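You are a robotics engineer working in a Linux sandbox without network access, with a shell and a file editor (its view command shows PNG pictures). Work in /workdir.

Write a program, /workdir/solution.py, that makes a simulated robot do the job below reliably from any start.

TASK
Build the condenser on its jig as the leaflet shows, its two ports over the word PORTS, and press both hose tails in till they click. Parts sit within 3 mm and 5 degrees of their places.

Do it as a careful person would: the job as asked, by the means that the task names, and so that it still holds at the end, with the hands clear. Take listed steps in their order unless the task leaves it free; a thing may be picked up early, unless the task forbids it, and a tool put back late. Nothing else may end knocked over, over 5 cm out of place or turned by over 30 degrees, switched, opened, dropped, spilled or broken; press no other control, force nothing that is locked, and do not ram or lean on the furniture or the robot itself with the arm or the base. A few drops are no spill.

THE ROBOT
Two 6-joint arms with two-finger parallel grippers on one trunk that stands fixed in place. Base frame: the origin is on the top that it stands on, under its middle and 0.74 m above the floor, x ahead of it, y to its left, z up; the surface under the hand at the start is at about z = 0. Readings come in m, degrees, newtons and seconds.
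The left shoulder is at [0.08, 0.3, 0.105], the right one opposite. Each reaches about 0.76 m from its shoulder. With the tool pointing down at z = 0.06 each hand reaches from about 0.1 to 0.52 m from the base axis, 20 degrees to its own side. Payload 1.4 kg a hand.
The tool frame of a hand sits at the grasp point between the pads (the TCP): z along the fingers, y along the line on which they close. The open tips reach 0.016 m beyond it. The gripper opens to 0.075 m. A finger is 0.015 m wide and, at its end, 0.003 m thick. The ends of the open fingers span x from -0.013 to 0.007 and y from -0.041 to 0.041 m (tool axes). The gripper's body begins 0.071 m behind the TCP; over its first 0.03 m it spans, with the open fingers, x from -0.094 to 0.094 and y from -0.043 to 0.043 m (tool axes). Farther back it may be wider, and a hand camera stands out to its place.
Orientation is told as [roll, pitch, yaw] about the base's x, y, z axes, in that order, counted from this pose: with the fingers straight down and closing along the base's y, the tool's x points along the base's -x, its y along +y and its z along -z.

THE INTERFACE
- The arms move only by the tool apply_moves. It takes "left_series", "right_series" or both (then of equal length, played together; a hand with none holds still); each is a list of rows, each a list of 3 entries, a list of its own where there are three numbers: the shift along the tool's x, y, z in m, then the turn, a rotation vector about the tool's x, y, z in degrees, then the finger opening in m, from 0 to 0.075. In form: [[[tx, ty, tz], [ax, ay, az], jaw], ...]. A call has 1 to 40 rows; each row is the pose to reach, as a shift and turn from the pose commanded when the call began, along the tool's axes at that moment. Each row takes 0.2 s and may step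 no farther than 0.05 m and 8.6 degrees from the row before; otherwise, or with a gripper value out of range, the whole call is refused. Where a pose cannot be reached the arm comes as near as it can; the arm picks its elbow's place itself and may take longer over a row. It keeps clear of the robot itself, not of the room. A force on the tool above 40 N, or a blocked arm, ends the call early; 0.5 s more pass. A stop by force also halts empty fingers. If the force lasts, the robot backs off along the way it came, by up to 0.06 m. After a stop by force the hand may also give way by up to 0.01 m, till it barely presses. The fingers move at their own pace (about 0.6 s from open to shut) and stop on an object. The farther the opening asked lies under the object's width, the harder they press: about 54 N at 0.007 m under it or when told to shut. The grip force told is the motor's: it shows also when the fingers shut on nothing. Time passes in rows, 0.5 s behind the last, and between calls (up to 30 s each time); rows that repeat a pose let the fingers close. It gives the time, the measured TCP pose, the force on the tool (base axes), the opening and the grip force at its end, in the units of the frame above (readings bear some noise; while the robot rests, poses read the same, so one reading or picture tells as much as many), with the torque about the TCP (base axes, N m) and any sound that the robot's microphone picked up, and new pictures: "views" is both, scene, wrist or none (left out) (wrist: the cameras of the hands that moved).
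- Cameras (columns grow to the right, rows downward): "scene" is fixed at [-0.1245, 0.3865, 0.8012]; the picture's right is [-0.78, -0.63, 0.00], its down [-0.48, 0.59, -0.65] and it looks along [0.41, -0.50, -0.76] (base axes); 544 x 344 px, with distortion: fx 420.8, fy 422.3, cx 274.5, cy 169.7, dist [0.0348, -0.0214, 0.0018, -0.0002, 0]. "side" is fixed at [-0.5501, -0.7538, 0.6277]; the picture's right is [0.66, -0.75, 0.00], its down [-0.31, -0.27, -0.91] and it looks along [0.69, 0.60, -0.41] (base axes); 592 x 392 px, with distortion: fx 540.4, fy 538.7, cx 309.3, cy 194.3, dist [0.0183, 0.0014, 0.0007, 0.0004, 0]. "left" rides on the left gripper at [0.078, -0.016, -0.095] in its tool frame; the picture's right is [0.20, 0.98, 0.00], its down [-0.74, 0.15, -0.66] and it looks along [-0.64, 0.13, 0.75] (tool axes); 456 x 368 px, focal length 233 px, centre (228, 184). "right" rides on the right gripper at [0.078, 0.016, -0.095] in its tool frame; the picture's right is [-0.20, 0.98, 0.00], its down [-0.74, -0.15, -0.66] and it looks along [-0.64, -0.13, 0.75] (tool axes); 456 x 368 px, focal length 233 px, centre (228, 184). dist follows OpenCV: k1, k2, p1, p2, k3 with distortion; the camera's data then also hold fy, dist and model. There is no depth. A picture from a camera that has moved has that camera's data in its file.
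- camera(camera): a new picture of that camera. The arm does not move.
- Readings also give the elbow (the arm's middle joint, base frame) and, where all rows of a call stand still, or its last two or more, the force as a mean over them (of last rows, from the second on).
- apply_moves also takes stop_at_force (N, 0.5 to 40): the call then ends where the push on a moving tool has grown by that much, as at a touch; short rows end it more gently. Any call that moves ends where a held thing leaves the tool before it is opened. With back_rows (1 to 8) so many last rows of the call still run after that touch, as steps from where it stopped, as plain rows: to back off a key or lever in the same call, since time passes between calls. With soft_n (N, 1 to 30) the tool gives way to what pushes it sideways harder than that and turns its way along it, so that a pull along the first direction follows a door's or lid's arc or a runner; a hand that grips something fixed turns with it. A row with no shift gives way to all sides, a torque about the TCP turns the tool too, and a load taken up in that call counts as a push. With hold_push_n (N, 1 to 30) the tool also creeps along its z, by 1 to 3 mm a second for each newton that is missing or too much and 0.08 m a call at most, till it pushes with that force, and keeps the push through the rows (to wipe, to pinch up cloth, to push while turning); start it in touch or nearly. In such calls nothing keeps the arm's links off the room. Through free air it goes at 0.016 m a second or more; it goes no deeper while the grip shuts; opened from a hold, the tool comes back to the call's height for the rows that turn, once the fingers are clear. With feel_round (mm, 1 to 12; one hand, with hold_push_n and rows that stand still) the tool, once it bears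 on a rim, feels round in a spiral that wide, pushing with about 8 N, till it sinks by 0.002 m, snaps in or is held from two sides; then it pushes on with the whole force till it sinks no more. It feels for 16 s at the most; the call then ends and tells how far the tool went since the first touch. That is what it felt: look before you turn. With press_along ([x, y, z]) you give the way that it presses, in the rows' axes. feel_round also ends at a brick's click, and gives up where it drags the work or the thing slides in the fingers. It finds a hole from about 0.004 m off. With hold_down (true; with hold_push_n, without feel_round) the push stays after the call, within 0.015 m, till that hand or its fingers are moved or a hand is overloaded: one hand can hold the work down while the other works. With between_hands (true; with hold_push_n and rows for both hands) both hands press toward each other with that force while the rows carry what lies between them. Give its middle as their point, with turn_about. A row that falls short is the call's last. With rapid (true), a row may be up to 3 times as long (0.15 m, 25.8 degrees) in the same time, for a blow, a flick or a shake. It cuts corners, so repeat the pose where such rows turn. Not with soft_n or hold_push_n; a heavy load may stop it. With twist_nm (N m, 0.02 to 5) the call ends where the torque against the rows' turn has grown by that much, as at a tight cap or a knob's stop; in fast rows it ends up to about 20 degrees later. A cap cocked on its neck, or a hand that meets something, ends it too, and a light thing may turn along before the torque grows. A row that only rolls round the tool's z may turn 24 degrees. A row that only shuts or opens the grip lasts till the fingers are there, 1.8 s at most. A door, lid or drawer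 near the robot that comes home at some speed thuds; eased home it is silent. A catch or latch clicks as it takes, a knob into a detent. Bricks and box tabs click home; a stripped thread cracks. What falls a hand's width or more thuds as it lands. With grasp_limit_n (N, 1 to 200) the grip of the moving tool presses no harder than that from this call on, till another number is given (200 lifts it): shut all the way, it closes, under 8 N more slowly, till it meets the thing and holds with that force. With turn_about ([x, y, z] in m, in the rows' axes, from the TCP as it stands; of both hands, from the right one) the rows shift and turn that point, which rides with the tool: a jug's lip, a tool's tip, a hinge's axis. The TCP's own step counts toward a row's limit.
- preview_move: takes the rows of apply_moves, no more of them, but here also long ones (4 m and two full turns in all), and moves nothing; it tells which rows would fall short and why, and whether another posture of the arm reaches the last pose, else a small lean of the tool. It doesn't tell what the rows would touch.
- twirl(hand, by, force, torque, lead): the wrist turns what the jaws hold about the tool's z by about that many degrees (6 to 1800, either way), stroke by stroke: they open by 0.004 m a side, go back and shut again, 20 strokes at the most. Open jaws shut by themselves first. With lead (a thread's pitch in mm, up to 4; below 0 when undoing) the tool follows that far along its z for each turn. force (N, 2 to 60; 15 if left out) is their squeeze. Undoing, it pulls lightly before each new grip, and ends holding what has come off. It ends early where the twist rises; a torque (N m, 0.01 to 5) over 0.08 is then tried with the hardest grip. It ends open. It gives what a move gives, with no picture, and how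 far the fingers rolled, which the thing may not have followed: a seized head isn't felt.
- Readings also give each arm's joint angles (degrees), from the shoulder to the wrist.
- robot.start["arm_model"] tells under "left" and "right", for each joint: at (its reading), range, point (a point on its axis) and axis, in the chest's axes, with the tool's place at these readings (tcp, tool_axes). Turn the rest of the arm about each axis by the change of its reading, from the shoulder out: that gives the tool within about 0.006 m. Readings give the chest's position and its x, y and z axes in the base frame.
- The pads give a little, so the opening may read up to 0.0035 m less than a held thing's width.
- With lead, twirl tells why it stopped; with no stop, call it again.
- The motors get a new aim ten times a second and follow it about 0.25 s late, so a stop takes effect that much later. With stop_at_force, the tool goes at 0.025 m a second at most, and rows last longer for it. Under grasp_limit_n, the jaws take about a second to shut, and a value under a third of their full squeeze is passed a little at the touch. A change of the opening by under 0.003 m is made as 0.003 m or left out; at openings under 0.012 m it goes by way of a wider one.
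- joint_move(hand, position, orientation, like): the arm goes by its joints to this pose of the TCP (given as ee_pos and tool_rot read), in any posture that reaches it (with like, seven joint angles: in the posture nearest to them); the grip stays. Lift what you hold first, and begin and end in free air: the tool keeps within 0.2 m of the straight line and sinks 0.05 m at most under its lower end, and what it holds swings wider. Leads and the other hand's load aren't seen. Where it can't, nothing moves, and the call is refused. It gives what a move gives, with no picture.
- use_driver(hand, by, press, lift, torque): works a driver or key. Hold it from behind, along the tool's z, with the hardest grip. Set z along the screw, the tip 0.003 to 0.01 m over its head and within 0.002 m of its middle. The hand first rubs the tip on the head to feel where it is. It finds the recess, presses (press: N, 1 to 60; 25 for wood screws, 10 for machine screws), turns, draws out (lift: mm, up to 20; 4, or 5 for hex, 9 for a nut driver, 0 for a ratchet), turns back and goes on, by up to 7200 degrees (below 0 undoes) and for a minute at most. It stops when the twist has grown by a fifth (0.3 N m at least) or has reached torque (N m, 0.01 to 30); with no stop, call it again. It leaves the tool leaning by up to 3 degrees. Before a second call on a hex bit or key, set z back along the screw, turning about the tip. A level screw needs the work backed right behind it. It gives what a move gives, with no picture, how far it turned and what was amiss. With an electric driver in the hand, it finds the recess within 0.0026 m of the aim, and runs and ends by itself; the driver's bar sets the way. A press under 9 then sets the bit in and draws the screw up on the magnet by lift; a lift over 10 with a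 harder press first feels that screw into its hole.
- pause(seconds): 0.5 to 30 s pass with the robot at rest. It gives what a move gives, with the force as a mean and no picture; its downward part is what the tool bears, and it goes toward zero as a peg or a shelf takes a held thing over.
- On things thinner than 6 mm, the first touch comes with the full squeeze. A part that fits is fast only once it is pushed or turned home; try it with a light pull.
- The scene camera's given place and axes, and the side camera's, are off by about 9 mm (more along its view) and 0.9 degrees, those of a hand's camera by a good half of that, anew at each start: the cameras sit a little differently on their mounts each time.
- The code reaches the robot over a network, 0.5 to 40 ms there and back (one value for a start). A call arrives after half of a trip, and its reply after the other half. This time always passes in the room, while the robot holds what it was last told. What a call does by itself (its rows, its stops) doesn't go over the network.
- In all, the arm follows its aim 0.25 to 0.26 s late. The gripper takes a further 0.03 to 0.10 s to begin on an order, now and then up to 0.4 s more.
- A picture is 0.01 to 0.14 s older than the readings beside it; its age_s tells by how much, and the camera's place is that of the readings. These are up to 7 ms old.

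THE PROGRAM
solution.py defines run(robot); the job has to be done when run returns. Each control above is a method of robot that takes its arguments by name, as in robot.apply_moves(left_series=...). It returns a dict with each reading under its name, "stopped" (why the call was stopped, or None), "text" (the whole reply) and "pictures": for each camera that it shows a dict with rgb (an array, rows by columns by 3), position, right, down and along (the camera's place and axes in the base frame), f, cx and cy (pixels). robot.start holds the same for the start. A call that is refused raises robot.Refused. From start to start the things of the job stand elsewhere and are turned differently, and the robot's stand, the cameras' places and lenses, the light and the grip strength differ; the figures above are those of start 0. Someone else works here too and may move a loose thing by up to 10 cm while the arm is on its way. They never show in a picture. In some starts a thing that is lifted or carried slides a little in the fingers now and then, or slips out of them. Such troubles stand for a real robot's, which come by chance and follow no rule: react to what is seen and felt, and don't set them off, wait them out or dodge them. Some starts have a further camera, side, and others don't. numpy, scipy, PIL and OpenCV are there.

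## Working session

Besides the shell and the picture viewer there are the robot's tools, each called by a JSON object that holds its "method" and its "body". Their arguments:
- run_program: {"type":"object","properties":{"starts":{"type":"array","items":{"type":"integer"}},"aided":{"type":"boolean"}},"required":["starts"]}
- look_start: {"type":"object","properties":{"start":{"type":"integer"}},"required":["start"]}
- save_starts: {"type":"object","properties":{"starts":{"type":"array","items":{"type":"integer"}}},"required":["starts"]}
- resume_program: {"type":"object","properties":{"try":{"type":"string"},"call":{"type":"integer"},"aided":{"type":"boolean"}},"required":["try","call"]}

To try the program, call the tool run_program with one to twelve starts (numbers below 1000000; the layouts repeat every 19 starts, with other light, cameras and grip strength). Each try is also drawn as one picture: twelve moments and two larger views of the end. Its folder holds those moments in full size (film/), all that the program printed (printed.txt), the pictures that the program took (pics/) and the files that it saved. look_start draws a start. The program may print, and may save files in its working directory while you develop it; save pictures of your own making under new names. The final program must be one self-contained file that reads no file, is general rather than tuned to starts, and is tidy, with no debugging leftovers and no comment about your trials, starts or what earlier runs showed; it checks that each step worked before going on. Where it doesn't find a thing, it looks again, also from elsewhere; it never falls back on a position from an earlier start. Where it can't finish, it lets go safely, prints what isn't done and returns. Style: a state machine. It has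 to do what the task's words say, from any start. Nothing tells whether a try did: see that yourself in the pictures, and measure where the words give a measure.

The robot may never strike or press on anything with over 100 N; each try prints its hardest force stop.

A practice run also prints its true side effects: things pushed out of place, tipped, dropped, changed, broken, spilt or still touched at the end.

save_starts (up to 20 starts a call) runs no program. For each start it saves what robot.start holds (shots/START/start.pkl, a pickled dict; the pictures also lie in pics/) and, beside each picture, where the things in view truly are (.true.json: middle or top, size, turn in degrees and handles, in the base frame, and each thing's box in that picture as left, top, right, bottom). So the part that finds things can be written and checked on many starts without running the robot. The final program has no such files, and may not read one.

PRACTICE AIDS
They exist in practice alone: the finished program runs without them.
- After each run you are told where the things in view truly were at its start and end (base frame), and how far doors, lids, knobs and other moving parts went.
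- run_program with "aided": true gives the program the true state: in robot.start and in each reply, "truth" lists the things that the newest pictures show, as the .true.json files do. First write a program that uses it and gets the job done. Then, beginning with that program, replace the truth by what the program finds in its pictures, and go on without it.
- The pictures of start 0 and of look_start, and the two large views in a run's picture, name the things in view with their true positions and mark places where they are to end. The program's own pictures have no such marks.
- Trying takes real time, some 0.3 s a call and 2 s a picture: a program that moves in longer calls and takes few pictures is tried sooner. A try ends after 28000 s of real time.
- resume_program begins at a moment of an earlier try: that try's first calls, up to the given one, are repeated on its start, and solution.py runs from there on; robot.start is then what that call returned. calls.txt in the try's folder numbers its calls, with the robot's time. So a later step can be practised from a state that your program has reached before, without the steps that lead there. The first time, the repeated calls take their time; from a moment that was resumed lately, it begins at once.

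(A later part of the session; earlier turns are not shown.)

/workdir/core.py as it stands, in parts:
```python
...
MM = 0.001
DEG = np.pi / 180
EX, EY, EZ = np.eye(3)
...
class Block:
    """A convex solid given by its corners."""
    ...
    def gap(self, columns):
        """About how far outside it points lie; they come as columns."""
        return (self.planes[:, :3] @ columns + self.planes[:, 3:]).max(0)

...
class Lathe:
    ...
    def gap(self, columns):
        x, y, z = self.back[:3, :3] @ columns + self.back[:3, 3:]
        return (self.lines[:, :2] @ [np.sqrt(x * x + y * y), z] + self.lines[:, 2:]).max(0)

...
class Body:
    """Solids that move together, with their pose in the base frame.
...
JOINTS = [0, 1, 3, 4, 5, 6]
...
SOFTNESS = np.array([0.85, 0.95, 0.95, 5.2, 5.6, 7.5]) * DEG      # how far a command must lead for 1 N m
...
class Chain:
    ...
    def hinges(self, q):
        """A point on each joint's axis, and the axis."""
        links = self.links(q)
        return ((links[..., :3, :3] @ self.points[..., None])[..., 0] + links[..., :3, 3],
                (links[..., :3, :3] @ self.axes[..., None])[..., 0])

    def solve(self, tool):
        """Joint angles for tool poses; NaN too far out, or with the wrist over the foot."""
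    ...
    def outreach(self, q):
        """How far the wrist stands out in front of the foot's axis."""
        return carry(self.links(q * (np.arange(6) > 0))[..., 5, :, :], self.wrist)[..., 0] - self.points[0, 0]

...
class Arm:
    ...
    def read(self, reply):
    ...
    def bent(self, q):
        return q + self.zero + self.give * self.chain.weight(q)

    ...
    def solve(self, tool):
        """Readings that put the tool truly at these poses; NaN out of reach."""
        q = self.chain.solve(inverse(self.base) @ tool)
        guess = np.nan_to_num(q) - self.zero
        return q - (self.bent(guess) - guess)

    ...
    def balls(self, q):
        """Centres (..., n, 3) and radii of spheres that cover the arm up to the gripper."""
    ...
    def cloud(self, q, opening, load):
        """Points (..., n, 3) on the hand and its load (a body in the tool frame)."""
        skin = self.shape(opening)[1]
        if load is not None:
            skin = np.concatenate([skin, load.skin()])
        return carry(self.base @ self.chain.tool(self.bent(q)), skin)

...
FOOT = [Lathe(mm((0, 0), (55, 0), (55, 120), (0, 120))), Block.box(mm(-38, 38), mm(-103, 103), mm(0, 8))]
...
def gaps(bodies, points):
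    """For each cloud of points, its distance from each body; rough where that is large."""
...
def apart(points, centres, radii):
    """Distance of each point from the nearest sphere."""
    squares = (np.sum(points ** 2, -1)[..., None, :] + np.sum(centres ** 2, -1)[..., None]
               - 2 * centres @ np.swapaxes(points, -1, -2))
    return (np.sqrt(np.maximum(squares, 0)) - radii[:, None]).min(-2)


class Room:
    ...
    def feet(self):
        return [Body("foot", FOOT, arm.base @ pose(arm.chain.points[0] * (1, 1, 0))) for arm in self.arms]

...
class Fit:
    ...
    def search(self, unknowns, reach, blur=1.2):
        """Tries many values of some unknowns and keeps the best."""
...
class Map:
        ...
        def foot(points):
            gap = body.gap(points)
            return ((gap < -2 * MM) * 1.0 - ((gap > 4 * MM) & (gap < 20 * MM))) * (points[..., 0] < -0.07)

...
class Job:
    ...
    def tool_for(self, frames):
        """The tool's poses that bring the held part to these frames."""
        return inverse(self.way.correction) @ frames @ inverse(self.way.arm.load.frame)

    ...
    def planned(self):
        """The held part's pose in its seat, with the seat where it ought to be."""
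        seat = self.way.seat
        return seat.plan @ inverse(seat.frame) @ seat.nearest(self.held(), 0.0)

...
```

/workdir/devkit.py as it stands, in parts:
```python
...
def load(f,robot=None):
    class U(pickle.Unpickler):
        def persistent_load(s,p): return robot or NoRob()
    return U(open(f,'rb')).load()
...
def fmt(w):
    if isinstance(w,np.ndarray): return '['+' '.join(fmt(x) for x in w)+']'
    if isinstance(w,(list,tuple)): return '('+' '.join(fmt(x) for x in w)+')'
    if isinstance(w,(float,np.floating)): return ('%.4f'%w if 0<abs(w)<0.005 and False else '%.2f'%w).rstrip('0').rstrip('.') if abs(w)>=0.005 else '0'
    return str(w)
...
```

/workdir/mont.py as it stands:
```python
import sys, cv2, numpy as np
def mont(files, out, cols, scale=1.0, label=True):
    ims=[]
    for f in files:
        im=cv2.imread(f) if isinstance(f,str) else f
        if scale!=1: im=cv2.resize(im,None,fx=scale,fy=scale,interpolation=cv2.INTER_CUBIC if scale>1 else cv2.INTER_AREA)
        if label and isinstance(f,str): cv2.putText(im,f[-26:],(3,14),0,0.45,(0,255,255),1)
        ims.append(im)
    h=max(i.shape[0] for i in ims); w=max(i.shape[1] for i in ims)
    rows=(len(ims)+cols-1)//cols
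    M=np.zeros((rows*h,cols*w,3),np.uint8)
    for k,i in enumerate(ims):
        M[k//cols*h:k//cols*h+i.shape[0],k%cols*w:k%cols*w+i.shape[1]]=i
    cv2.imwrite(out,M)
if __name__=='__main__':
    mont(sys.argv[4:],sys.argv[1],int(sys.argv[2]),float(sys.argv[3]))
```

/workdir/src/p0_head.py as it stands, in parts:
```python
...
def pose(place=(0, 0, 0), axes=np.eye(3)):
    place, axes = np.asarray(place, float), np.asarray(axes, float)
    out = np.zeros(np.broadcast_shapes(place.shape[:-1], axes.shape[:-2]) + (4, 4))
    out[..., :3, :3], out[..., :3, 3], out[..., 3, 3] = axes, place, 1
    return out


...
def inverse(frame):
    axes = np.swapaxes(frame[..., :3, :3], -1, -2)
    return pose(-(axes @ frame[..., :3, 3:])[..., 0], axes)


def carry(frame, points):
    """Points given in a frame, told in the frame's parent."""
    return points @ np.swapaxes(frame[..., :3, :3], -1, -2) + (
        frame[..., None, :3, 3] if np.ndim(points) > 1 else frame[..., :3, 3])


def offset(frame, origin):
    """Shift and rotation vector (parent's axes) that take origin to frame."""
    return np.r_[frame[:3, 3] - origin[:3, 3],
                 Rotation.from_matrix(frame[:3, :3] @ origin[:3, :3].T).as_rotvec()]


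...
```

```bash
cd /workdir && cat > t64.py <<'E'
from devkit import *
import re
rows=[]
for f in sorted(glob.glob('runs/03[1-4]_*/st/*_press.pkl')):
    job,name,n=load(f); arm,seat=job.way.arm,job.way.seat
    L=open(os.path.dirname(f)+'/../log.txt').read().split('\n')
    i=[k for k,l in enumerate(L) if l.startswith(f'> press {n} ')][0]; j=i+1
    while not L[j].startswith('>') and j<len(L)-1: j+=1
    P=[l for l in L[i:j] if l.startswith('  push')]
    if not P: continue
    F=float(P[-1].split()[1]); blocked=any('blocked' in l for l in L[i:j])
    tool=job.tool_for(job.planned()); goal=arm.solve(tool)
    points,axes=arm.chain.hinges(arm.bent(goal))
    tq=np.cross(axes@arm.base[:3,:3].T,seat.plan[:3,3]-carry(arm.base,points))@(-F*seat.plan[:3,2])
    lead=SOFTNESS*tq; o=offset(arm.chain.tool(goal+lead),arm.chain.tool(goal))
    cl=arm.cloud(goal,arm.width,None); c,r=arm.balls(goal)
    cm=arm.cloud(goal+lead,arm.width,None)
    rows.append((arm.side,seat.name[4:9],blocked,F,P[-1].split()[-1],np.round(o[:3]/MM),np.round(goal/DEG),round(cl[:,2].min()/MM),round((c[1:,2]-r[1:]).min()/MM),round(cm[:,2].min()/MM),f[5:16]))
for r in sorted(rows,key=lambda r:r[:3]):
    if r[0]=='left' or r[2] or r[6][2]>140: print(fmt(list(r)))
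E
python3 t64.py
```

```text
(left lower False 21 True [107 33 51] [55 -1 156 -41 85 74] 45 80 90 031_start29)
(left lower False 21 True [107 33 55] [57 -4 154 -35 88 72] 47 87 96 031_start31)
(left lower False 21 True [96 54 43] [65 8 143 -41 111 78] 46 85 83 031_start33)
(left lower False 36 False [124 118 58] [68 15 148 -54 94 -98] 35 60 73 033_start21)
(left lower False 36 False [84 97 25] [79 27 138 -59 132 -94] 15 42 34 033_start21)
(left lower False 21 True [121 42 59] [52 11 137 -29 82 73] 47 88 103 033_start26)
(left lower False 21 True [108 32 53] [56 -3 153 -33 85 72] 47 88 97 033_start48)
(left lower False 24 True [119 41 62] [57 -3 154 -37 88 73] 47 84 100 033_start50)
(left lower False 21 True [96 66 39] [67 25 133 -43 94 -97] 34 59 56 034_start44)
(left lower True 18 False [109 45 40] [56 24 131 -38 59 -100] 46 63 66 034_start44)
(left lower True 18 False [107 46 40] [57 24 132 -38 62 -100] 45 63 65 034_start44)
(left lower True 36 False [134 108 91] [64 14 139 -28 92 -104] 41 73 98 034_start47)
(left lower True 36 False [121 91 93] [69 15 125 0 108 -106] 41 85 99 034_start47)
(left lower True 24 False [118 65 59] [55 18 144 -44 68 -103] 41 62 75 034_start47)
(left lower True 18 False [104 36 43] [49 19 139 -36 50 -107] 47 64 68 034_start47)
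(left lower True 24 False [141 47 60] [46 19 134 -24 42 -113] 46 69 82 034_start47)
(left upper False 24 True [121 65 40] [53 9 146 -53 55 -98] 84 99 105 031_start27)
(left upper False 24 True [124 40 42] [46 0 154 -46 34 -106] 84 100 105 031_start31)
(left upper False 24 True [134 71 33] [57 17 137 -52 56 -96] 82 97 102 031_start34)
(left upper False 21 True [85 25 42] [75 9 101 47 128 65] 101 122 123 031_start36)
(left upper False 27 True [112 97 30] [69 20 136 -52 95 -95] 77 95 96 033_start22)
(left upper False 24 True [91 73 35] [68 4 144 -40 94 -97] 83 107 103 033_start23)
(left upper False 24 True [135 71 35] [57 16 137 -50 56 -97] 85 100 105 033_start53)
(left upper False 24 True [129 59 50] [51 5 140 -36 79 80] 96 120 133 034_start39)
(left upper False 21 True [120 62 30] [56 20 134 -50 57 -98] 83 97 100 034_start41)
(left upper False 24 True [126 62 34] [51 13 147 -63 77 85] 78 95 104 034_start42)
(left upper False 24 True [124 67 40] [50 13 144 -51 52 -97] 84 98 107 034_start43)
(left upper False 24 True [123 66 39] [51 12 145 -54 52 -96] 83 97 105 034_start45)
(left upper False 24 True [121 65 39] [52 10 147 -55 53 -97] 82 97 104 034_start46)
(left upper False 24 True [97 24 51] [73 9 102 49 126 73] 101 123 129 034_start51)
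(left upper False 24 True [125 61 33] [52 11 148 -64 78 85] 79 96 105 034_start52)
(left upper True 18 False [106 51 28] [55 19 134 -48 56 -98] 86 100 101 033_start22)
(left upper True 18 False [103 53 28] [57 18 135 -48 62 -98] 85 100 100 033_start22)
(right lower False 24 True [102 -22 67] [51 -40 165 0 82 67] 47 102 118 031_start19)
(right lower False 24 True [117 -39 75] [13 -12 158 -16 47 51] 46 85 111 031_start20)
(right lower False 21 True [109 -32 68] [38 -5 154 -31 68 66] 47 87 109 031_start30)
(right lower False 24 True [116 -37 82] [5 -18 153 8 49 30] 46 101 114 031_start34)
(right lower False 24 True [122 -38 79] [38 -5 155 -32 67 63] 46 87 118 031_start35)
(right lower False 24 True [128 -24 51] [23 -3 162 -35 38 56] 48 69 93 031_start36)
(right lower False 24 True [123 -38 81] [38 -3 152 -28 69 66] 46 87 119 031_start37)
(right lower False 24 True [104 -43 64] [-1 -19 160 -5 36 33] 47 85 96 033_start22)
(right lower False 24 True [114 -39 81] [14 -16 161 -18 49 48] 46 86 113 033_start23)
(right lower False 21 True [101 -28 29] [6 2 153 -17 26 39] 45 66 77 033_start28)
(right lower False 21 True [92 -16 59] [51 -40 164 1 82 67] 47 104 109 033_start38)
(right lower False 24 True [121 -38 82] [39 -5 153 -28 70 65] 45 90 121 033_start49)
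(right lower False 21 True [103 -32 69] [5 -19 153 8 50 31] 46 101 109 033_start53)
(right lower False 24 True [118 -39 76] [13 -12 158 -14 48 49] 47 88 112 034_start39)
(right lower False 24 True [104 -43 68] [-1 -19 159 -3 38 33] 46 88 99 034_start41)
(right lower False 24 True [114 -39 80] [14 -15 161 -19 48 48] 46 85 111 034_start42)
(right lower False 24 True [113 -31 41] [7 -1 155 -19 26 44] 46 67 85 034_start43)
(right lower False 24 True [116 -39 75] [12 -13 159 -16 45 48] 46 86 111 034_start45)
(right lower False 21 True [97 -33 71] [15 -21 163 -20 50 49] 46 86 107 034_start46)
(right lower False 36 False [167 -60 77] [7 2 152 -16 26 38] 46 68 100 034_start47)
(right lower False 36 False [167 -62 77] [6 2 154 -20 26 40] 45 66 100 034_start47)
(right lower False 24 True [114 -40 80] [14 -16 162 -21 47 47] 47 85 110 034_start52)
(right lower False 21 True [109 -30 67] [38 -5 155 -33 67 63] 47 86 108 034_start54)
(right lower True 21 True [101 -28 82] [20 -24 157 -5 57 43] 49 103 120 031_start27)
(right upper False 24 True [104 -33 19] [6 0 153 -28 20 60] 81 97 106 031_start20)
(right upper False 24 True [107 -29 74] [41 -32 149 11 77 54] 97 112 174 031_start29)
(right upper False 24 True [74 -57 57] [57 -20 155 -17 85 -105] 89 118 124 031_start30)
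(right upper False 27 True [71 -49 62] [65 -38 156 11 94 -110] 94 108 128 031_start32)
(right upper False 24 True [116 -42 69] [38 -14 147 -14 67 63] 96 119 160 031_start35)
(right upper False 21 True [107 -30 31] [28 7 153 -55 42 79] 80 95 105 031_start37)
(right upper False 24 True [105 -33 18] [4 -1 155 -31 17 54] 80 96 103 033_start28)
(right upper False 24 True [106 -29 74] [42 -33 149 10 77 55] 96 112 172 033_start48)
(right upper False 27 True [81 -66 64] [57 -19 156 -20 84 -104] 88 119 127 033_start49)
(right upper False 24 True [104 -31 75] [40 -34 150 9 75 59] 97 111 173 033_start50)
(right upper False 27 True [112 -37 39] [7 -14 152 -9 24 44] 92 112 128 034_start40)
(right upper False 24 True [116 -43 69] [37 -14 148 -16 67 63] 97 120 159 034_start54)
(right upper True 27 True [115 -43 98] [20 -28 147 11 60 43] 97 116 174 031_start33)
```

```bash
cd /workdir && for d in runs/034_*; do echo "$d: $(grep settle $d/log.txt | awk '{printf "%s:%s ",$2,$3}' | cut -c1-330)"; done; cat src/p1*.py | sed -n '/^class Body/,$p'
```

```text
runs/034_start39: 0:4.38 1:4.34 0:4.74 0:7.76 1:5.52 3:4.73 0:4.76 0:6.66 2:4.43 0:5.47 3:4.1 0:4.63 1:4.29 
runs/034_start40: 0:4.1 0:4.4 0:4.65 2:4.11 1:5.96 2:5.41 1:4.77 0:4.25 0:4.21 1:5.48 
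runs/034_start41: 1:5.15 0:7.31 1:5.55 2:4.83 0:4.76 1:5.42 0:4.71 0:10.26 2:4.95 0:5.22 0:4.32 2:5.77 0:5.8 1:4.03 2:4.94 2:4.93 0:6.74 1:5.4 2:4.25 
runs/034_start42: 0:4.17 3:4.79 2:5.58 3:7.41 2:4.8 3:6.41 0:9.58 1:4.14 2:5.45 3:4.61 0:10.36 2:4.25 
runs/034_start43: 3:4.06 0:6.48 1:4.14 1:7.65 0:4.11 0:4.84 0:4.05 0:6.48 2:4.19 3:4.73 0:6.33 0:9.65 1:9.24 2:9 0:6.37 2:6.17 0:8.55 1:7.64 2:7.13 0:9.22 1:6.68 2:6.78 0:4.04 0:11.75 1:11.43 2:10.71 0:9.35 1:9.14 2:8.82 0:11.82 1:5.84 0:9.16 1:8.82 2:8.47 0:8.89 1:8.86 2:8.5 0:7.83 1:6.91 0:8.84 1:8.43 2:8.14 0:7.36 1:7.05 2:7.03 
runs/034_start44: 0:4.91 0:4.3 3:8.74 2:7.17 3:5.83 0:5.91 1:4.33 0:5.01 0:5.45 0:5.21 0:4.7 
runs/034_start45: 0:4.17 0:4.88 2:5.46 3:5.07 3:4.05 0:4.87 1:5.38 0:4.13 1:6.62 2:6.13 
runs/034_start46: 0:5.25 2:4.44 3:8.83 0:9.81 1:5.8 2:4.97 3:5.03 0:5.31 0:4.8 0:4.25 0:4.35 1:4.69 
runs/034_start47: 2:6.6 3:4.33 0:6.08 0:4.25 0:5.07 0:7.24 
runs/034_start51: 1:4.08 2:4.24 0:4.08 3:5.24 0:6.07 1:4.64 0:4.46 2:4.67 0:4.07 1:4.01 0:5.47 0:4.2 0:4.15 3:4.77 
runs/034_start52: 0:5.12 0:4.42 2:4.35 0:4.26 0:5.42 
runs/034_start54: 0:4.56 0:5.06 1:4.22 0:4.27 2:6.13 0:5.96 1:4.34 0:4.03 
class Body:
    """Solids that move together, with their pose in the base frame.

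    A body that has a host is fast to that other body and moves with it."""

    def __init__(self, kind, solids, frame=np.eye(4)):
        self.kind, self.solids, self.host, self.local = kind, solids, None, frame

    @property
    def frame(self):
        return self.host.frame @ self.local if self.host else self.local

    @frame.setter
    def frame(self, frame):
        self.local = inverse(self.host.frame) @ frame if self.host else frame

    def at(self, frame):
        return Body(self.kind, self.solids, frame)

    @property
    def place(self):
        return self.frame[:3, 3]

    def gap(self, points):
        columns = self.frame[:3, :3].T @ (points - self.place).reshape(-1, 3).T
        return np.min([solid.gap(columns) for solid in self.solids], axis=0).reshape(points.shape[:-1])

    def skin(self):
        return carry(self.frame, np.concatenate([solid.skin for solid in self.solids]))

    def hit(self, eye, rays):
        eye, rays = carry(inverse(self.frame), eye), rays @ self.frame[:3, :3]
        nearest = np.full(len(rays), np.inf)
        for solid in self.solids:
            centre, radius = solid.ball
            near = np.flatnonzero((rays @ (centre - eye)) ** 2 > np.sum((centre - eye) ** 2) - radius ** 2)
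            if len(near):
                nearest[near] = np.minimum(nearest[near], solid.hit(eye, rays[near]))
        return nearest

    def outline(self, eye, spacing):
        eye = carry(inverse(self.frame), eye)
        lines = [line for solid in self.solids for line in solid.outline(eye, spacing)]
        points, tangents = map(np.concatenate, zip(np.zeros((2, 0, 3)), *lines))
        return carry(self.frame, points), tangents @ self.frame[:3, :3].T
```

```bash
cd /workdir && cat > t65.py <<'E'
from devkit import *
import re
job,_,_=load(sorted(glob.glob('runs/034_start44/st/*_choose.pkl'))[0])
A={a.side:a for a in job.arms}
for a in job.arms: a.base=np.eye(4); a.zero*=0; a.give=a.give*0
def terms(arm,q,w):
    cloud=arm.cloud(q[None],w,None); c,r=arm.balls(q[None])
    return np.r_[arm.chain.outreach(q[None]),apart(cloud[:,::3],c[:,:5],r[:5]).min(),(apart(c[:,9:],c[:,:5],r[:5])-r[9:]).min(),gaps(job.room.feet,cloud).min()]/MM
near=[]
for f in sorted(glob.glob('runs/0[23]*/calls.pkl')):
    L=pickle.load(open(f,'rb'))
    for n,(name,kw,o) in enumerate(L):
        sides=[k[:-7] for k in kw if k.endswith('series')]
        if not sides: continue
        s=sides[0]; q=np.array(o[s+'_joint angles'])[JOINTS]*DEG
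        m=re.search(r"would meet the robot's body; short by ([\d.]+)",o['text'])
        if m: print(f[5:16],n+1,s,m.group(1),np.round(q/DEG),round(o[s+'_grip_width']/MM),terms(A[s],q,o[s+'_grip_width']))
        elif f[5:8]>='031' and q[2]>140*DEG and 'views' in kw: near.append(np.r_[terms(A[s],q,o[s+'_grip_width']),q/DEG])
near=np.array(near)
for k in range(4): print(k); print(near[np.argsort(near[:,k])[:6]].round())
E
python3 t65.py
```

```text
028_start6/ 371 right 0.004 [-37. -35. 151.  55.  51. -73.] 46 [126.21  28.49  42.71  34.23]
028_start6/ 435 right 0.005 [-37. -35. 151.  57.  51. -74.] 46 [124.98  24.44  40.4   30.74]
028_start6/ 495 right 0.005 [-37. -35. 151.  56.  51. -74.] 46 [125.69  26.69  42.19  32.84]
028_start6/ 557 right 0.008 [-37. -35. 151.  57.  51. -74.] 46 [123.67  23.59  39.77  29.82]
028_start6/ 663 right 0.003 [-39. -36. 150.  60.  50. -76.] 46 [120.08  17.41  35.67  23.89]
028_start7/ 499 right 0.008 [ 28. -41. 142.  69.  93.  33.] 46 [110.91   1.19  40.81  11.06]
034_start44 455 right 0.005 [-28. -34. 153.  50.  59. -65.] 36 [131.04  23.71  44.02  32.57]
034_start44 519 right 0.006 [-21. -32. 153.  43.  61. -57.] 46 [139.66  35.98  44.1   31.4 ]
034_start44 587 right 0.004 [-36. -34. 151.  55.  51. -73.] 46 [127.97  29.19  43.84  35.25]
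0
[[ 82.  96.  16.  99.  92. -70. 164. -39. 148. -31.]
 [ 92.  67.  29.  85.  51. -65. 160.  29.  84.  69.]
 [101.  74.  28.  86.  52. -61. 160.  25.  83.  68.]
 [120.  22.  53.  30. -39. -40. 144.  61.  67. -63.]
 [120.  24.  59.  29.  65. -43. 145.  56. 104.  37.]
 [121.  26.  56.  34. -38. -41. 145.  59.  66. -63.]]
1
[[123.   3.  26.  18. -38. -33. 150.  61.  67. 103.]
 [123.   4.  27.  18. -38. -33. 150.  61.  67. 103.]
 [124.   4.  24.  15. -46. -32. 149.  64.  67.  93.]
 [123.   5.  42.  16. -47. -34. 141.  75.  67.  91.]
 [124.  15.  44.  28. -36. -36. 146.  63.  57. -75.]
 [211.  17.  75.  30.  53. -13. 140.  38.  88. -14.]]
2
[[156.  88.  -2.  74.  18. -30. 170. -19.  52.  52.]
 [184.  97.  -1.  74.  26.  -6. 169. -42.  41.  60.]
 [164.  89.  -0.  67.  16. -23. 169. -23.  50.  51.]
 [127. 108.   2.  73.  61. -47. 168.   4.  90.  73.]
 [128. 108.   3.  73.  61. -47. 168.   4.  91.  73.]
 [166.  89.   5.  70.  16. -24. 168. -18.  51.  50.]]
3
[[123.  24.  21.  14. -38. -28. 159.  47.  67. 103.]
 [124.   4.  24.  15. -46. -32. 149.  64.  67.  93.]
 [123.   5.  42.  16. -47. -34. 141.  75.  67.  91.]
 [123.   3.  26.  18. -38. -33. 150.  61.  67. 103.]
 [123.   4.  27.  18. -38. -33. 150.  61.  67. 103.]
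 [135.  23.  65.  27.  60. -39. 144.  52. 102.  31.]]
```

```bash
cd /workdir && cat > t66.py <<'E'
from devkit import *
import re
job,_,_=load(sorted(glob.glob('runs/034_start44/st/*_choose.pkl'))[0])
A={a.side:a for a in job.arms}
for a in job.arms: a.base=np.eye(4); a.zero*=0; a.give=a.give*0
def terms(arm,q,w):
    T=arm.chain.tool(q); cloud=arm.cloud(q[None],w,None)[0]; c,r=arm.balls(q[None])
    d=apart(cloud[None],c[:,:5],r[:5])[0]; foot=job.room.feet[job.arms.index(arm)]; g=foot.gap(cloud)
    lens=(T@arm.told_mount)[:3,3]
    return dict(up=d.min()/MM,pt=carry(inverse(T),cloud[d.argmin()])/MM,foot=g.min()/MM,fpt=carry(inverse(T),cloud[g.argmin()])/MM,lens=lens/MM,lensfoot=foot.gap(lens[None])[0]/MM,lensup=apart(lens[None,None],c[:,:5],r[:5])[0,0]/MM)
near=[]
for f in sorted(glob.glob('runs/0[23]*/calls.pkl')):
    L=pickle.load(open(f,'rb'))
    for n,(name,kw,o) in enumerate(L):
        sides=[k[:-7] for k in kw if k.endswith('series')]
        if not sides: continue
        s=sides[0]; q=np.array(o[s+'_joint angles'])[JOINTS]*DEG
        m=re.search(r"would meet the robot's body; short by ([\d.]+)",o['text'])
        if m: print(f[5:16],n+1,m.group(1),np.round(q/DEG),{k:fmt(np.round(v)) for k,v in terms(A[s],q,o[s+'_grip_width']).items()})
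        elif f[5:8]>='031' and q[2]>135*DEG and len(kw[s+'_series'])>1:
            t=terms(A[s],q,o[s+'_grip_width']); near.append((t['lensfoot'],t['lensup'],f[5:16],n+1,np.round(q/DEG),np.round(t['lens'])))
for k in (0,1):
    print(); 
    for r in sorted(near,key=lambda r:r[k])[:8]: print(fmt(list(r)))
E
python3 t66.py
```

```text
028_start6/ 371 0.004 [-37. -35. 151.  55.  51. -73.] {'up': '21', 'pt': '[5 43 -82]', 'foot': '34', 'fpt': '[5 43 -82]', 'lens': '[112 -391 62]', 'lensfoot': '49', 'lensup': '46'}
028_start6/ 435 0.005 [-37. -35. 151.  57.  51. -74.] {'up': '17', 'pt': '[5 43 -82]', 'foot': '31', 'fpt': '[5 43 -82]', 'lens': '[108 -390 64]', 'lensfoot': '47', 'lensup': '44'}
028_start6/ 495 0.005 [-37. -35. 151.  56.  51. -74.] {'up': '19', 'pt': '[5 43 -82]', 'foot': '33', 'fpt': '[5 43 -82]', 'lens': '[111 -390 64]', 'lensfoot': '48', 'lensup': '45'}
028_start6/ 557 0.008 [-37. -35. 151.  57.  51. -74.] {'up': '16', 'pt': '[5 43 -82]', 'foot': '30', 'fpt': '[5 43 -82]', 'lens': '[107 -389 65]', 'lensfoot': '46', 'lensup': '42'}
028_start6/ 663 0.003 [-39. -36. 150.  60.  50. -76.] {'up': '10', 'pt': '[5 43 -82]', 'foot': '24', 'fpt': '[5 43 -82]', 'lens': '[101 -387 67]', 'lensfoot': '41', 'lensup': '37'}
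028_start7/ 499 0.008 [ 28. -41. 142.  69.  93.  33.] {'up': '0', 'pt': '[5 -47 -45]', 'foot': '11', 'fpt': '[5 -48 -56]', 'lens': '[53 -218 154]', 'lensfoot': '34', 'lensup': '41'}
034_start44 455 0.005 [-28. -34. 153.  50.  59. -65.] {'up': '24', 'pt': '[5 43 -82]', 'foot': '33', 'fpt': '[85 31 -87]', 'lens': '[113 -387 61]', 'lensfoot': '47', 'lensup': '46'}
034_start44 519 0.006 [-21. -32. 153.  43.  61. -57.] {'up': '30', 'pt': '[73 28 -113]', 'foot': '31', 'fpt': '[92 32 -96]', 'lens': '[129 -376 57]', 'lensfoot': '47', 'lensup': '48'}
034_start44 587 0.004 [-36. -34. 151.  55.  51. -73.] {'up': '22', 'pt': '[5 43 -82]', 'foot': '35', 'fpt': '[5 43 -82]', 'lens': '[113 -392 63]', 'lensfoot': '51', 'lensup': '48'}

(32.87 20.61 034_start52 418 [-30 8 136 65 84 7] [148 -306 138])
(33.58 21.25 034_start52 420 [-30 8 136 65 84 8] [148 -305 138])
(34.05 22.16 031_start33 449 [-30 8 136 65 84 8] [149 -305 138])
(34.08 21.67 034_start52 421 [-30 8 135 65 84 8] [149 -305 138])
(34.15 28.47 031_start32 479 [37 -4 138 60 84 13] [87 -215 132])
(34.22 28.41 031_start32 477 [38 -4 138 60 84 14] [86 -215 132])
(34.56 22.6 031_start33 451 [-30 8 136 65 84 8] [149 -304 138])
(34.8 29.02 034_start51 409 [38 -4 138 60 84 13] [88 -215 133])

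(32.87 20.61 034_start52 418 [-30 8 136 65 84 7] [148 -306 138])
(33.58 21.25 034_start52 420 [-30 8 136 65 84 8] [148 -305 138])
(34.08 21.67 034_start52 421 [-30 8 135 65 84 8] [149 -305 138])
(34.05 22.16 031_start33 449 [-30 8 136 65 84 8] [149 -305 138])
(34.56 22.6 031_start33 451 [-30 8 136 65 84 8] [149 -304 138])
(34.22 28.41 031_start32 477 [38 -4 138 60 84 14] [86 -215 132])
(34.15 28.47 031_start32 479 [37 -4 138 60 84 13] [87 -215 132])
(34.8 29.02 034_start51 409 [38 -4 138 60 84 13] [88 -215 133])
```

```bash
cd /workdir && cat > t66.py <<'E'
from devkit import *
import re
job,_,_=load(sorted(glob.glob('runs/034_start44/st/*_choose.pkl'))[0])
A={a.side:a for a in job.arms}
for a in job.arms: a.base=np.eye(4); a.zero*=0; a.give=a.give*0
def terms(arm,q,w):
    T=arm.chain.tool(q); cloud=arm.cloud(q[None],w,None)[0]
    plate=Body('p',[FOOT[1]],pose(arm.chain.points[0]*(1,1,0))); g=plate.gap(cloud)
    return g.min()/MM, np.round(carry(inverse(T),cloud[g.argmin()])/MM), np.round((cloud[g.argmin()]-plate.place)/MM)
near=[]
for f in sorted(glob.glob('runs/0[23]*/calls.pkl')):
    L=pickle.load(open(f,'rb'))
    for n,(name,kw,o) in enumerate(L):
        sides=[k[:-7] for k in kw if k.endswith('series')]
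        if not sides: continue
        s=sides[0]; q=np.array(o[s+'_joint angles'])[JOINTS]*DEG
        m=re.search(r"would meet the robot's body; short by ([\d.]+)",o['text'])
        if m: print(f[5:16],n+1,m.group(1),fmt(terms(A[s],q,o[s+'_grip_width'])))
        elif f[5:8]>='028' and q[2]>125*DEG and o[s+'_ee_pos'][2]<0.12 and len(kw[s+'_series'])>1:
            near.append((*terms(A[s],q,o[s+'_grip_width']),f[5:16],n+1,np.round(q/DEG)))
for r in sorted(near,key=lambda r:r[0])[:14]: print(fmt(list(r)))
E
python3 t66.py
```

```text
028_start6/ 371 0.004 (39.52 [90 5 -87] [56 -101 48])
028_start6/ 435 0.005 (41.34 [90 5 -87] [52 -100 49])
028_start6/ 495 0.005 (41.23 [90 5 -87] [55 -100 49])
028_start6/ 557 0.008 (41.81 [90 5 -87] [51 -99 50])
028_start6/ 663 0.003 (43.75 [90 5 -87] [44 -96 52])
028_start7/ 499 0.008 (46.57 [5 -26 16] [80 36 55])
034_start44 455 0.005 (39.03 [90 5 -87] [56 -99 47])
034_start44 519 0.006 (34.47 [90 5 -87] [71 -87 42])
034_start44 587 0.004 (39.93 [90 5 -87] [57 -102 48])
(19.34 [5 26 16] [57 116 6] 031_start32 477 [38 -4 138 60 84 14])
(20.76 [5 26 16] [59 116 6] 034_start51 409 [38 -4 138 60 84 13])
(20.92 [5 26 16] [59 114 6] 031_start32 479 [37 -4 138 60 84 13])
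(22.47 [-95 -48 -56] [58 -36 30] 034_start44 652 [-38 -29 159 47 67 103])
(22.47 [-95 -48 -56] [59 -37 30] 034_start44 653 [-38 -28 159 47 67 103])
(23.35 [-40 50 -20] [61 -126 28] 033_start28 397 [43 8 134 60 61 58])
(23.66 [-40 50 -20] [61 -127 30] 033_start28 398 [43 8 134 60 61 58])
(23.98 [-95 -48 -56] [60 -37 32] 034_start44 656 [-38 -29 159 47 67 103])
(24.02 [-95 -48 -56] [60 -37 32] 034_start44 655 [-38 -29 159 47 67 103])
(24.24 [-95 -48 -56] [59 -35 32] 034_start44 651 [-38 -29 159 48 67 103])
(25.11 [-31 50 -20] [63 -128 33] 031_start19 255 [43 9 133 61 63 57])
(25.32 [5 13 16] [63 104 6] 034_start51 411 [38 -3 138 60 84 13])
(25.58 [100 34 -105] [64 112 13] 030_start4/ 660 [53 -26 161 -5 75 -14])
(25.84 [-31 50 -20] [63 -129 32] 031_start19 256 [43 10 133 61 63 57])
```

```bash
cd /workdir && python3 - <<'E'
s=open('t66.py').read()
s=s.replace("cloud=arm.cloud(q[None],w,None)[0]\n","cloud=carry(T,Block.box((0.0,0.094),(-0.043,0.043),(-0.101,-0.071)).skin)\n").replace("[FOOT[1]]","[FOOT[0]]").replace("o[s+'_ee_pos'][2]<0.12 and ","")
open('t67.py','w').write(s)
E
python3 t67.py
```

```text
028_start6/ 371 0.004 (20.2 [77 43 -71] [47 -59 45])
028_start6/ 435 0.005 (17.29 [68 43 -71] [47 -55 53])
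028_start6/ 495 0.005 (18.73 [77 43 -71] [45 -58 47])
028_start6/ 557 0.008 (16.03 [77 43 -71] [42 -57 48])
028_start6/ 663 0.003 (9.78 [68 43 -71] [40 -51 56])
028_start7/ 499 0.008 (4.15 [94 -43 -71] [-24 26 124])
034_start44 455 0.005 (18.32 [77 43 -71] [46 -57 42])
034_start44 519 0.006 (19.49 [94 43 -71] [50 -55 28])
034_start44 587 0.004 (21.5 [77 43 -71] [47 -60 45])
(-18.56 [94 -43 -94] [-14 34 100] 031_start19 392 [64 -42 147 53 104 36])
(-17.03 [94 -43 -94] [-16 34 100] 033_start38 602 [65 -42 147 54 104 37])
(-16.98 [94 -43 -94] [-16 35 102] 031_start19 393 [65 -42 147 54 104 36])
(-16.81 [94 -43 -101] [-5 38 72] 031_start19 395 [61 -37 154 42 102 32])
(-16.46 [94 -43 -101] [-5 38 72] 031_start19 397 [61 -37 154 41 102 32])
(-16.26 [94 -43 -86] [-11 37 102] 033_start38 597 [65 -42 145 55 104 36])
(-16.03 [94 -43 -94] [-12 37 98] 031_start19 390 [64 -42 148 52 104 36])
(-15.92 [94 -43 -101] [-4 39 71] 033_start38 605 [60 -37 154 41 102 32])
(-15.88 [94 -43 -101] [-4 39 73] 031_start19 394 [60 -37 154 41 102 32])
(-15.61 [94 -43 -94] [-15 37 101] 033_start38 601 [64 -42 147 53 104 36])
(-15.52 [94 -43 -101] [-5 39 72] 033_start38 603 [60 -37 154 41 102 33])
(-15.23 [94 -43 -86] [-14 37 102] 031_start19 388 [65 -43 145 56 104 37])
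(-14.38 [94 -43 -101] [-16 37 105] 033_start38 599 [64 -42 147 52 104 36])
(-14.08 [94 -43 -94] [-15 38 101] 031_start19 391 [65 -42 147 53 104 37])
```

```bash
cd /workdir && cat > t66.py <<'E'
from devkit import *
import re
job,_,_=load(sorted(glob.glob('runs/034_start44/st/*_choose.pkl'))[0])
A={a.side:a for a in job.arms}
def terms(arm,q,w):
    T=arm.chain.tool(q); d=(T@arm.told_mount)[:3,3]-arm.chain.points[0]*(1,1,0)
    return np.linalg.norm(d-0.05*EZ)/MM, np.round(d/MM)
near=[]
for f in sorted(glob.glob('runs/0[23]*/calls.pkl')):
    L=pickle.load(open(f,'rb'))
    for n,(name,kw,o) in enumerate(L):
        sides=[k[:-7] for k in kw if k.endswith('series')]
        if not sides: continue
        s=sides[0]; q=np.array(o[s+'_joint angles'])[JOINTS]*DEG
        m=re.search(r"would meet the robot's body; short by ([\d.]+)",o['text'])
        if m: print(f[5:16],n+1,m.group(1),fmt(terms(A[s],q,o[s+'_grip_width'])))
        elif q[2]>125*DEG and len(kw[s+'_series'])>1:
            near.append((*terms(A[s],q,o[s+'_grip_width']),f[5:16],n+1,np.round(q/DEG)))
for r in sorted(near,key=lambda r:r[0])[:16]: print(fmt(list(r)))
E
python3 t66.py
```

```text
028_start6/ 371 0.004 (105.14 [52 -91 62])
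028_start6/ 435 0.005 (103.28 [48 -90 64])
028_start6/ 495 0.005 (104.18 [51 -90 64])
028_start6/ 557 0.008 (102.05 [47 -89 65])
028_start6/ 663 0.003 (97.25 [41 -87 67])
028_start7/ 499 0.008 (132.6 [-7 82 154])
034_start44 455 0.005 (102.9 [53 -87 61])
034_start44 519 0.006 (102.64 [69 -76 57])
034_start44 587 0.004 (106.6 [53 -92 63])
(101.67 [-15 97 78] 022_start0/ 132 [60 -38 154 42 102 32])
(101.86 [45 -90 65] 028_start6/ 493 [-38 -35 150 58 50 -76])
(101.92 [46 -90 64] 034_start44 585 [-38 -35 151 58 50 -75])
(102.23 [40 -91 75] 028_start6/ 661 [-40 -36 148 63 50 -78])
(102.48 [53 -87 63] 028_start6/ 367 [-36 -36 151 56 49 -73])
(102.54 [46 -90 65] 028_start6/ 553 [-38 -35 151 58 51 -75])
(102.61 [-15 98 75] 022_start0/ 133 [60 -37 154 42 102 32])
(102.7 [-16 98 75] 031_start19 395 [61 -37 154 42 102 32])
(102.8 [48 -90 65] 028_start6/ 556 [-37 -36 151 57 51 -74])
(102.99 [-17 99 75] 031_start19 397 [61 -37 154 41 102 32])
(103.02 [36 -94 72] 031_start27 404 [-31 -37 153 46 70 -56])
(103.12 [-16 98 77] 022_start0/ 135 [61 -37 154 42 102 32])
(103.31 [48 -91 65] 028_start6/ 494 [-38 -35 150 58 50 -75])
(103.33 [38 -93 74] 034_start46 460 [-30 -37 153 46 70 -55])
(103.37 [37 -94 73] 031_start27 402 [-31 -38 153 47 70 -56])
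(103.4 [-15 99 75] 033_start38 605 [60 -37 154 41 102 32])
```

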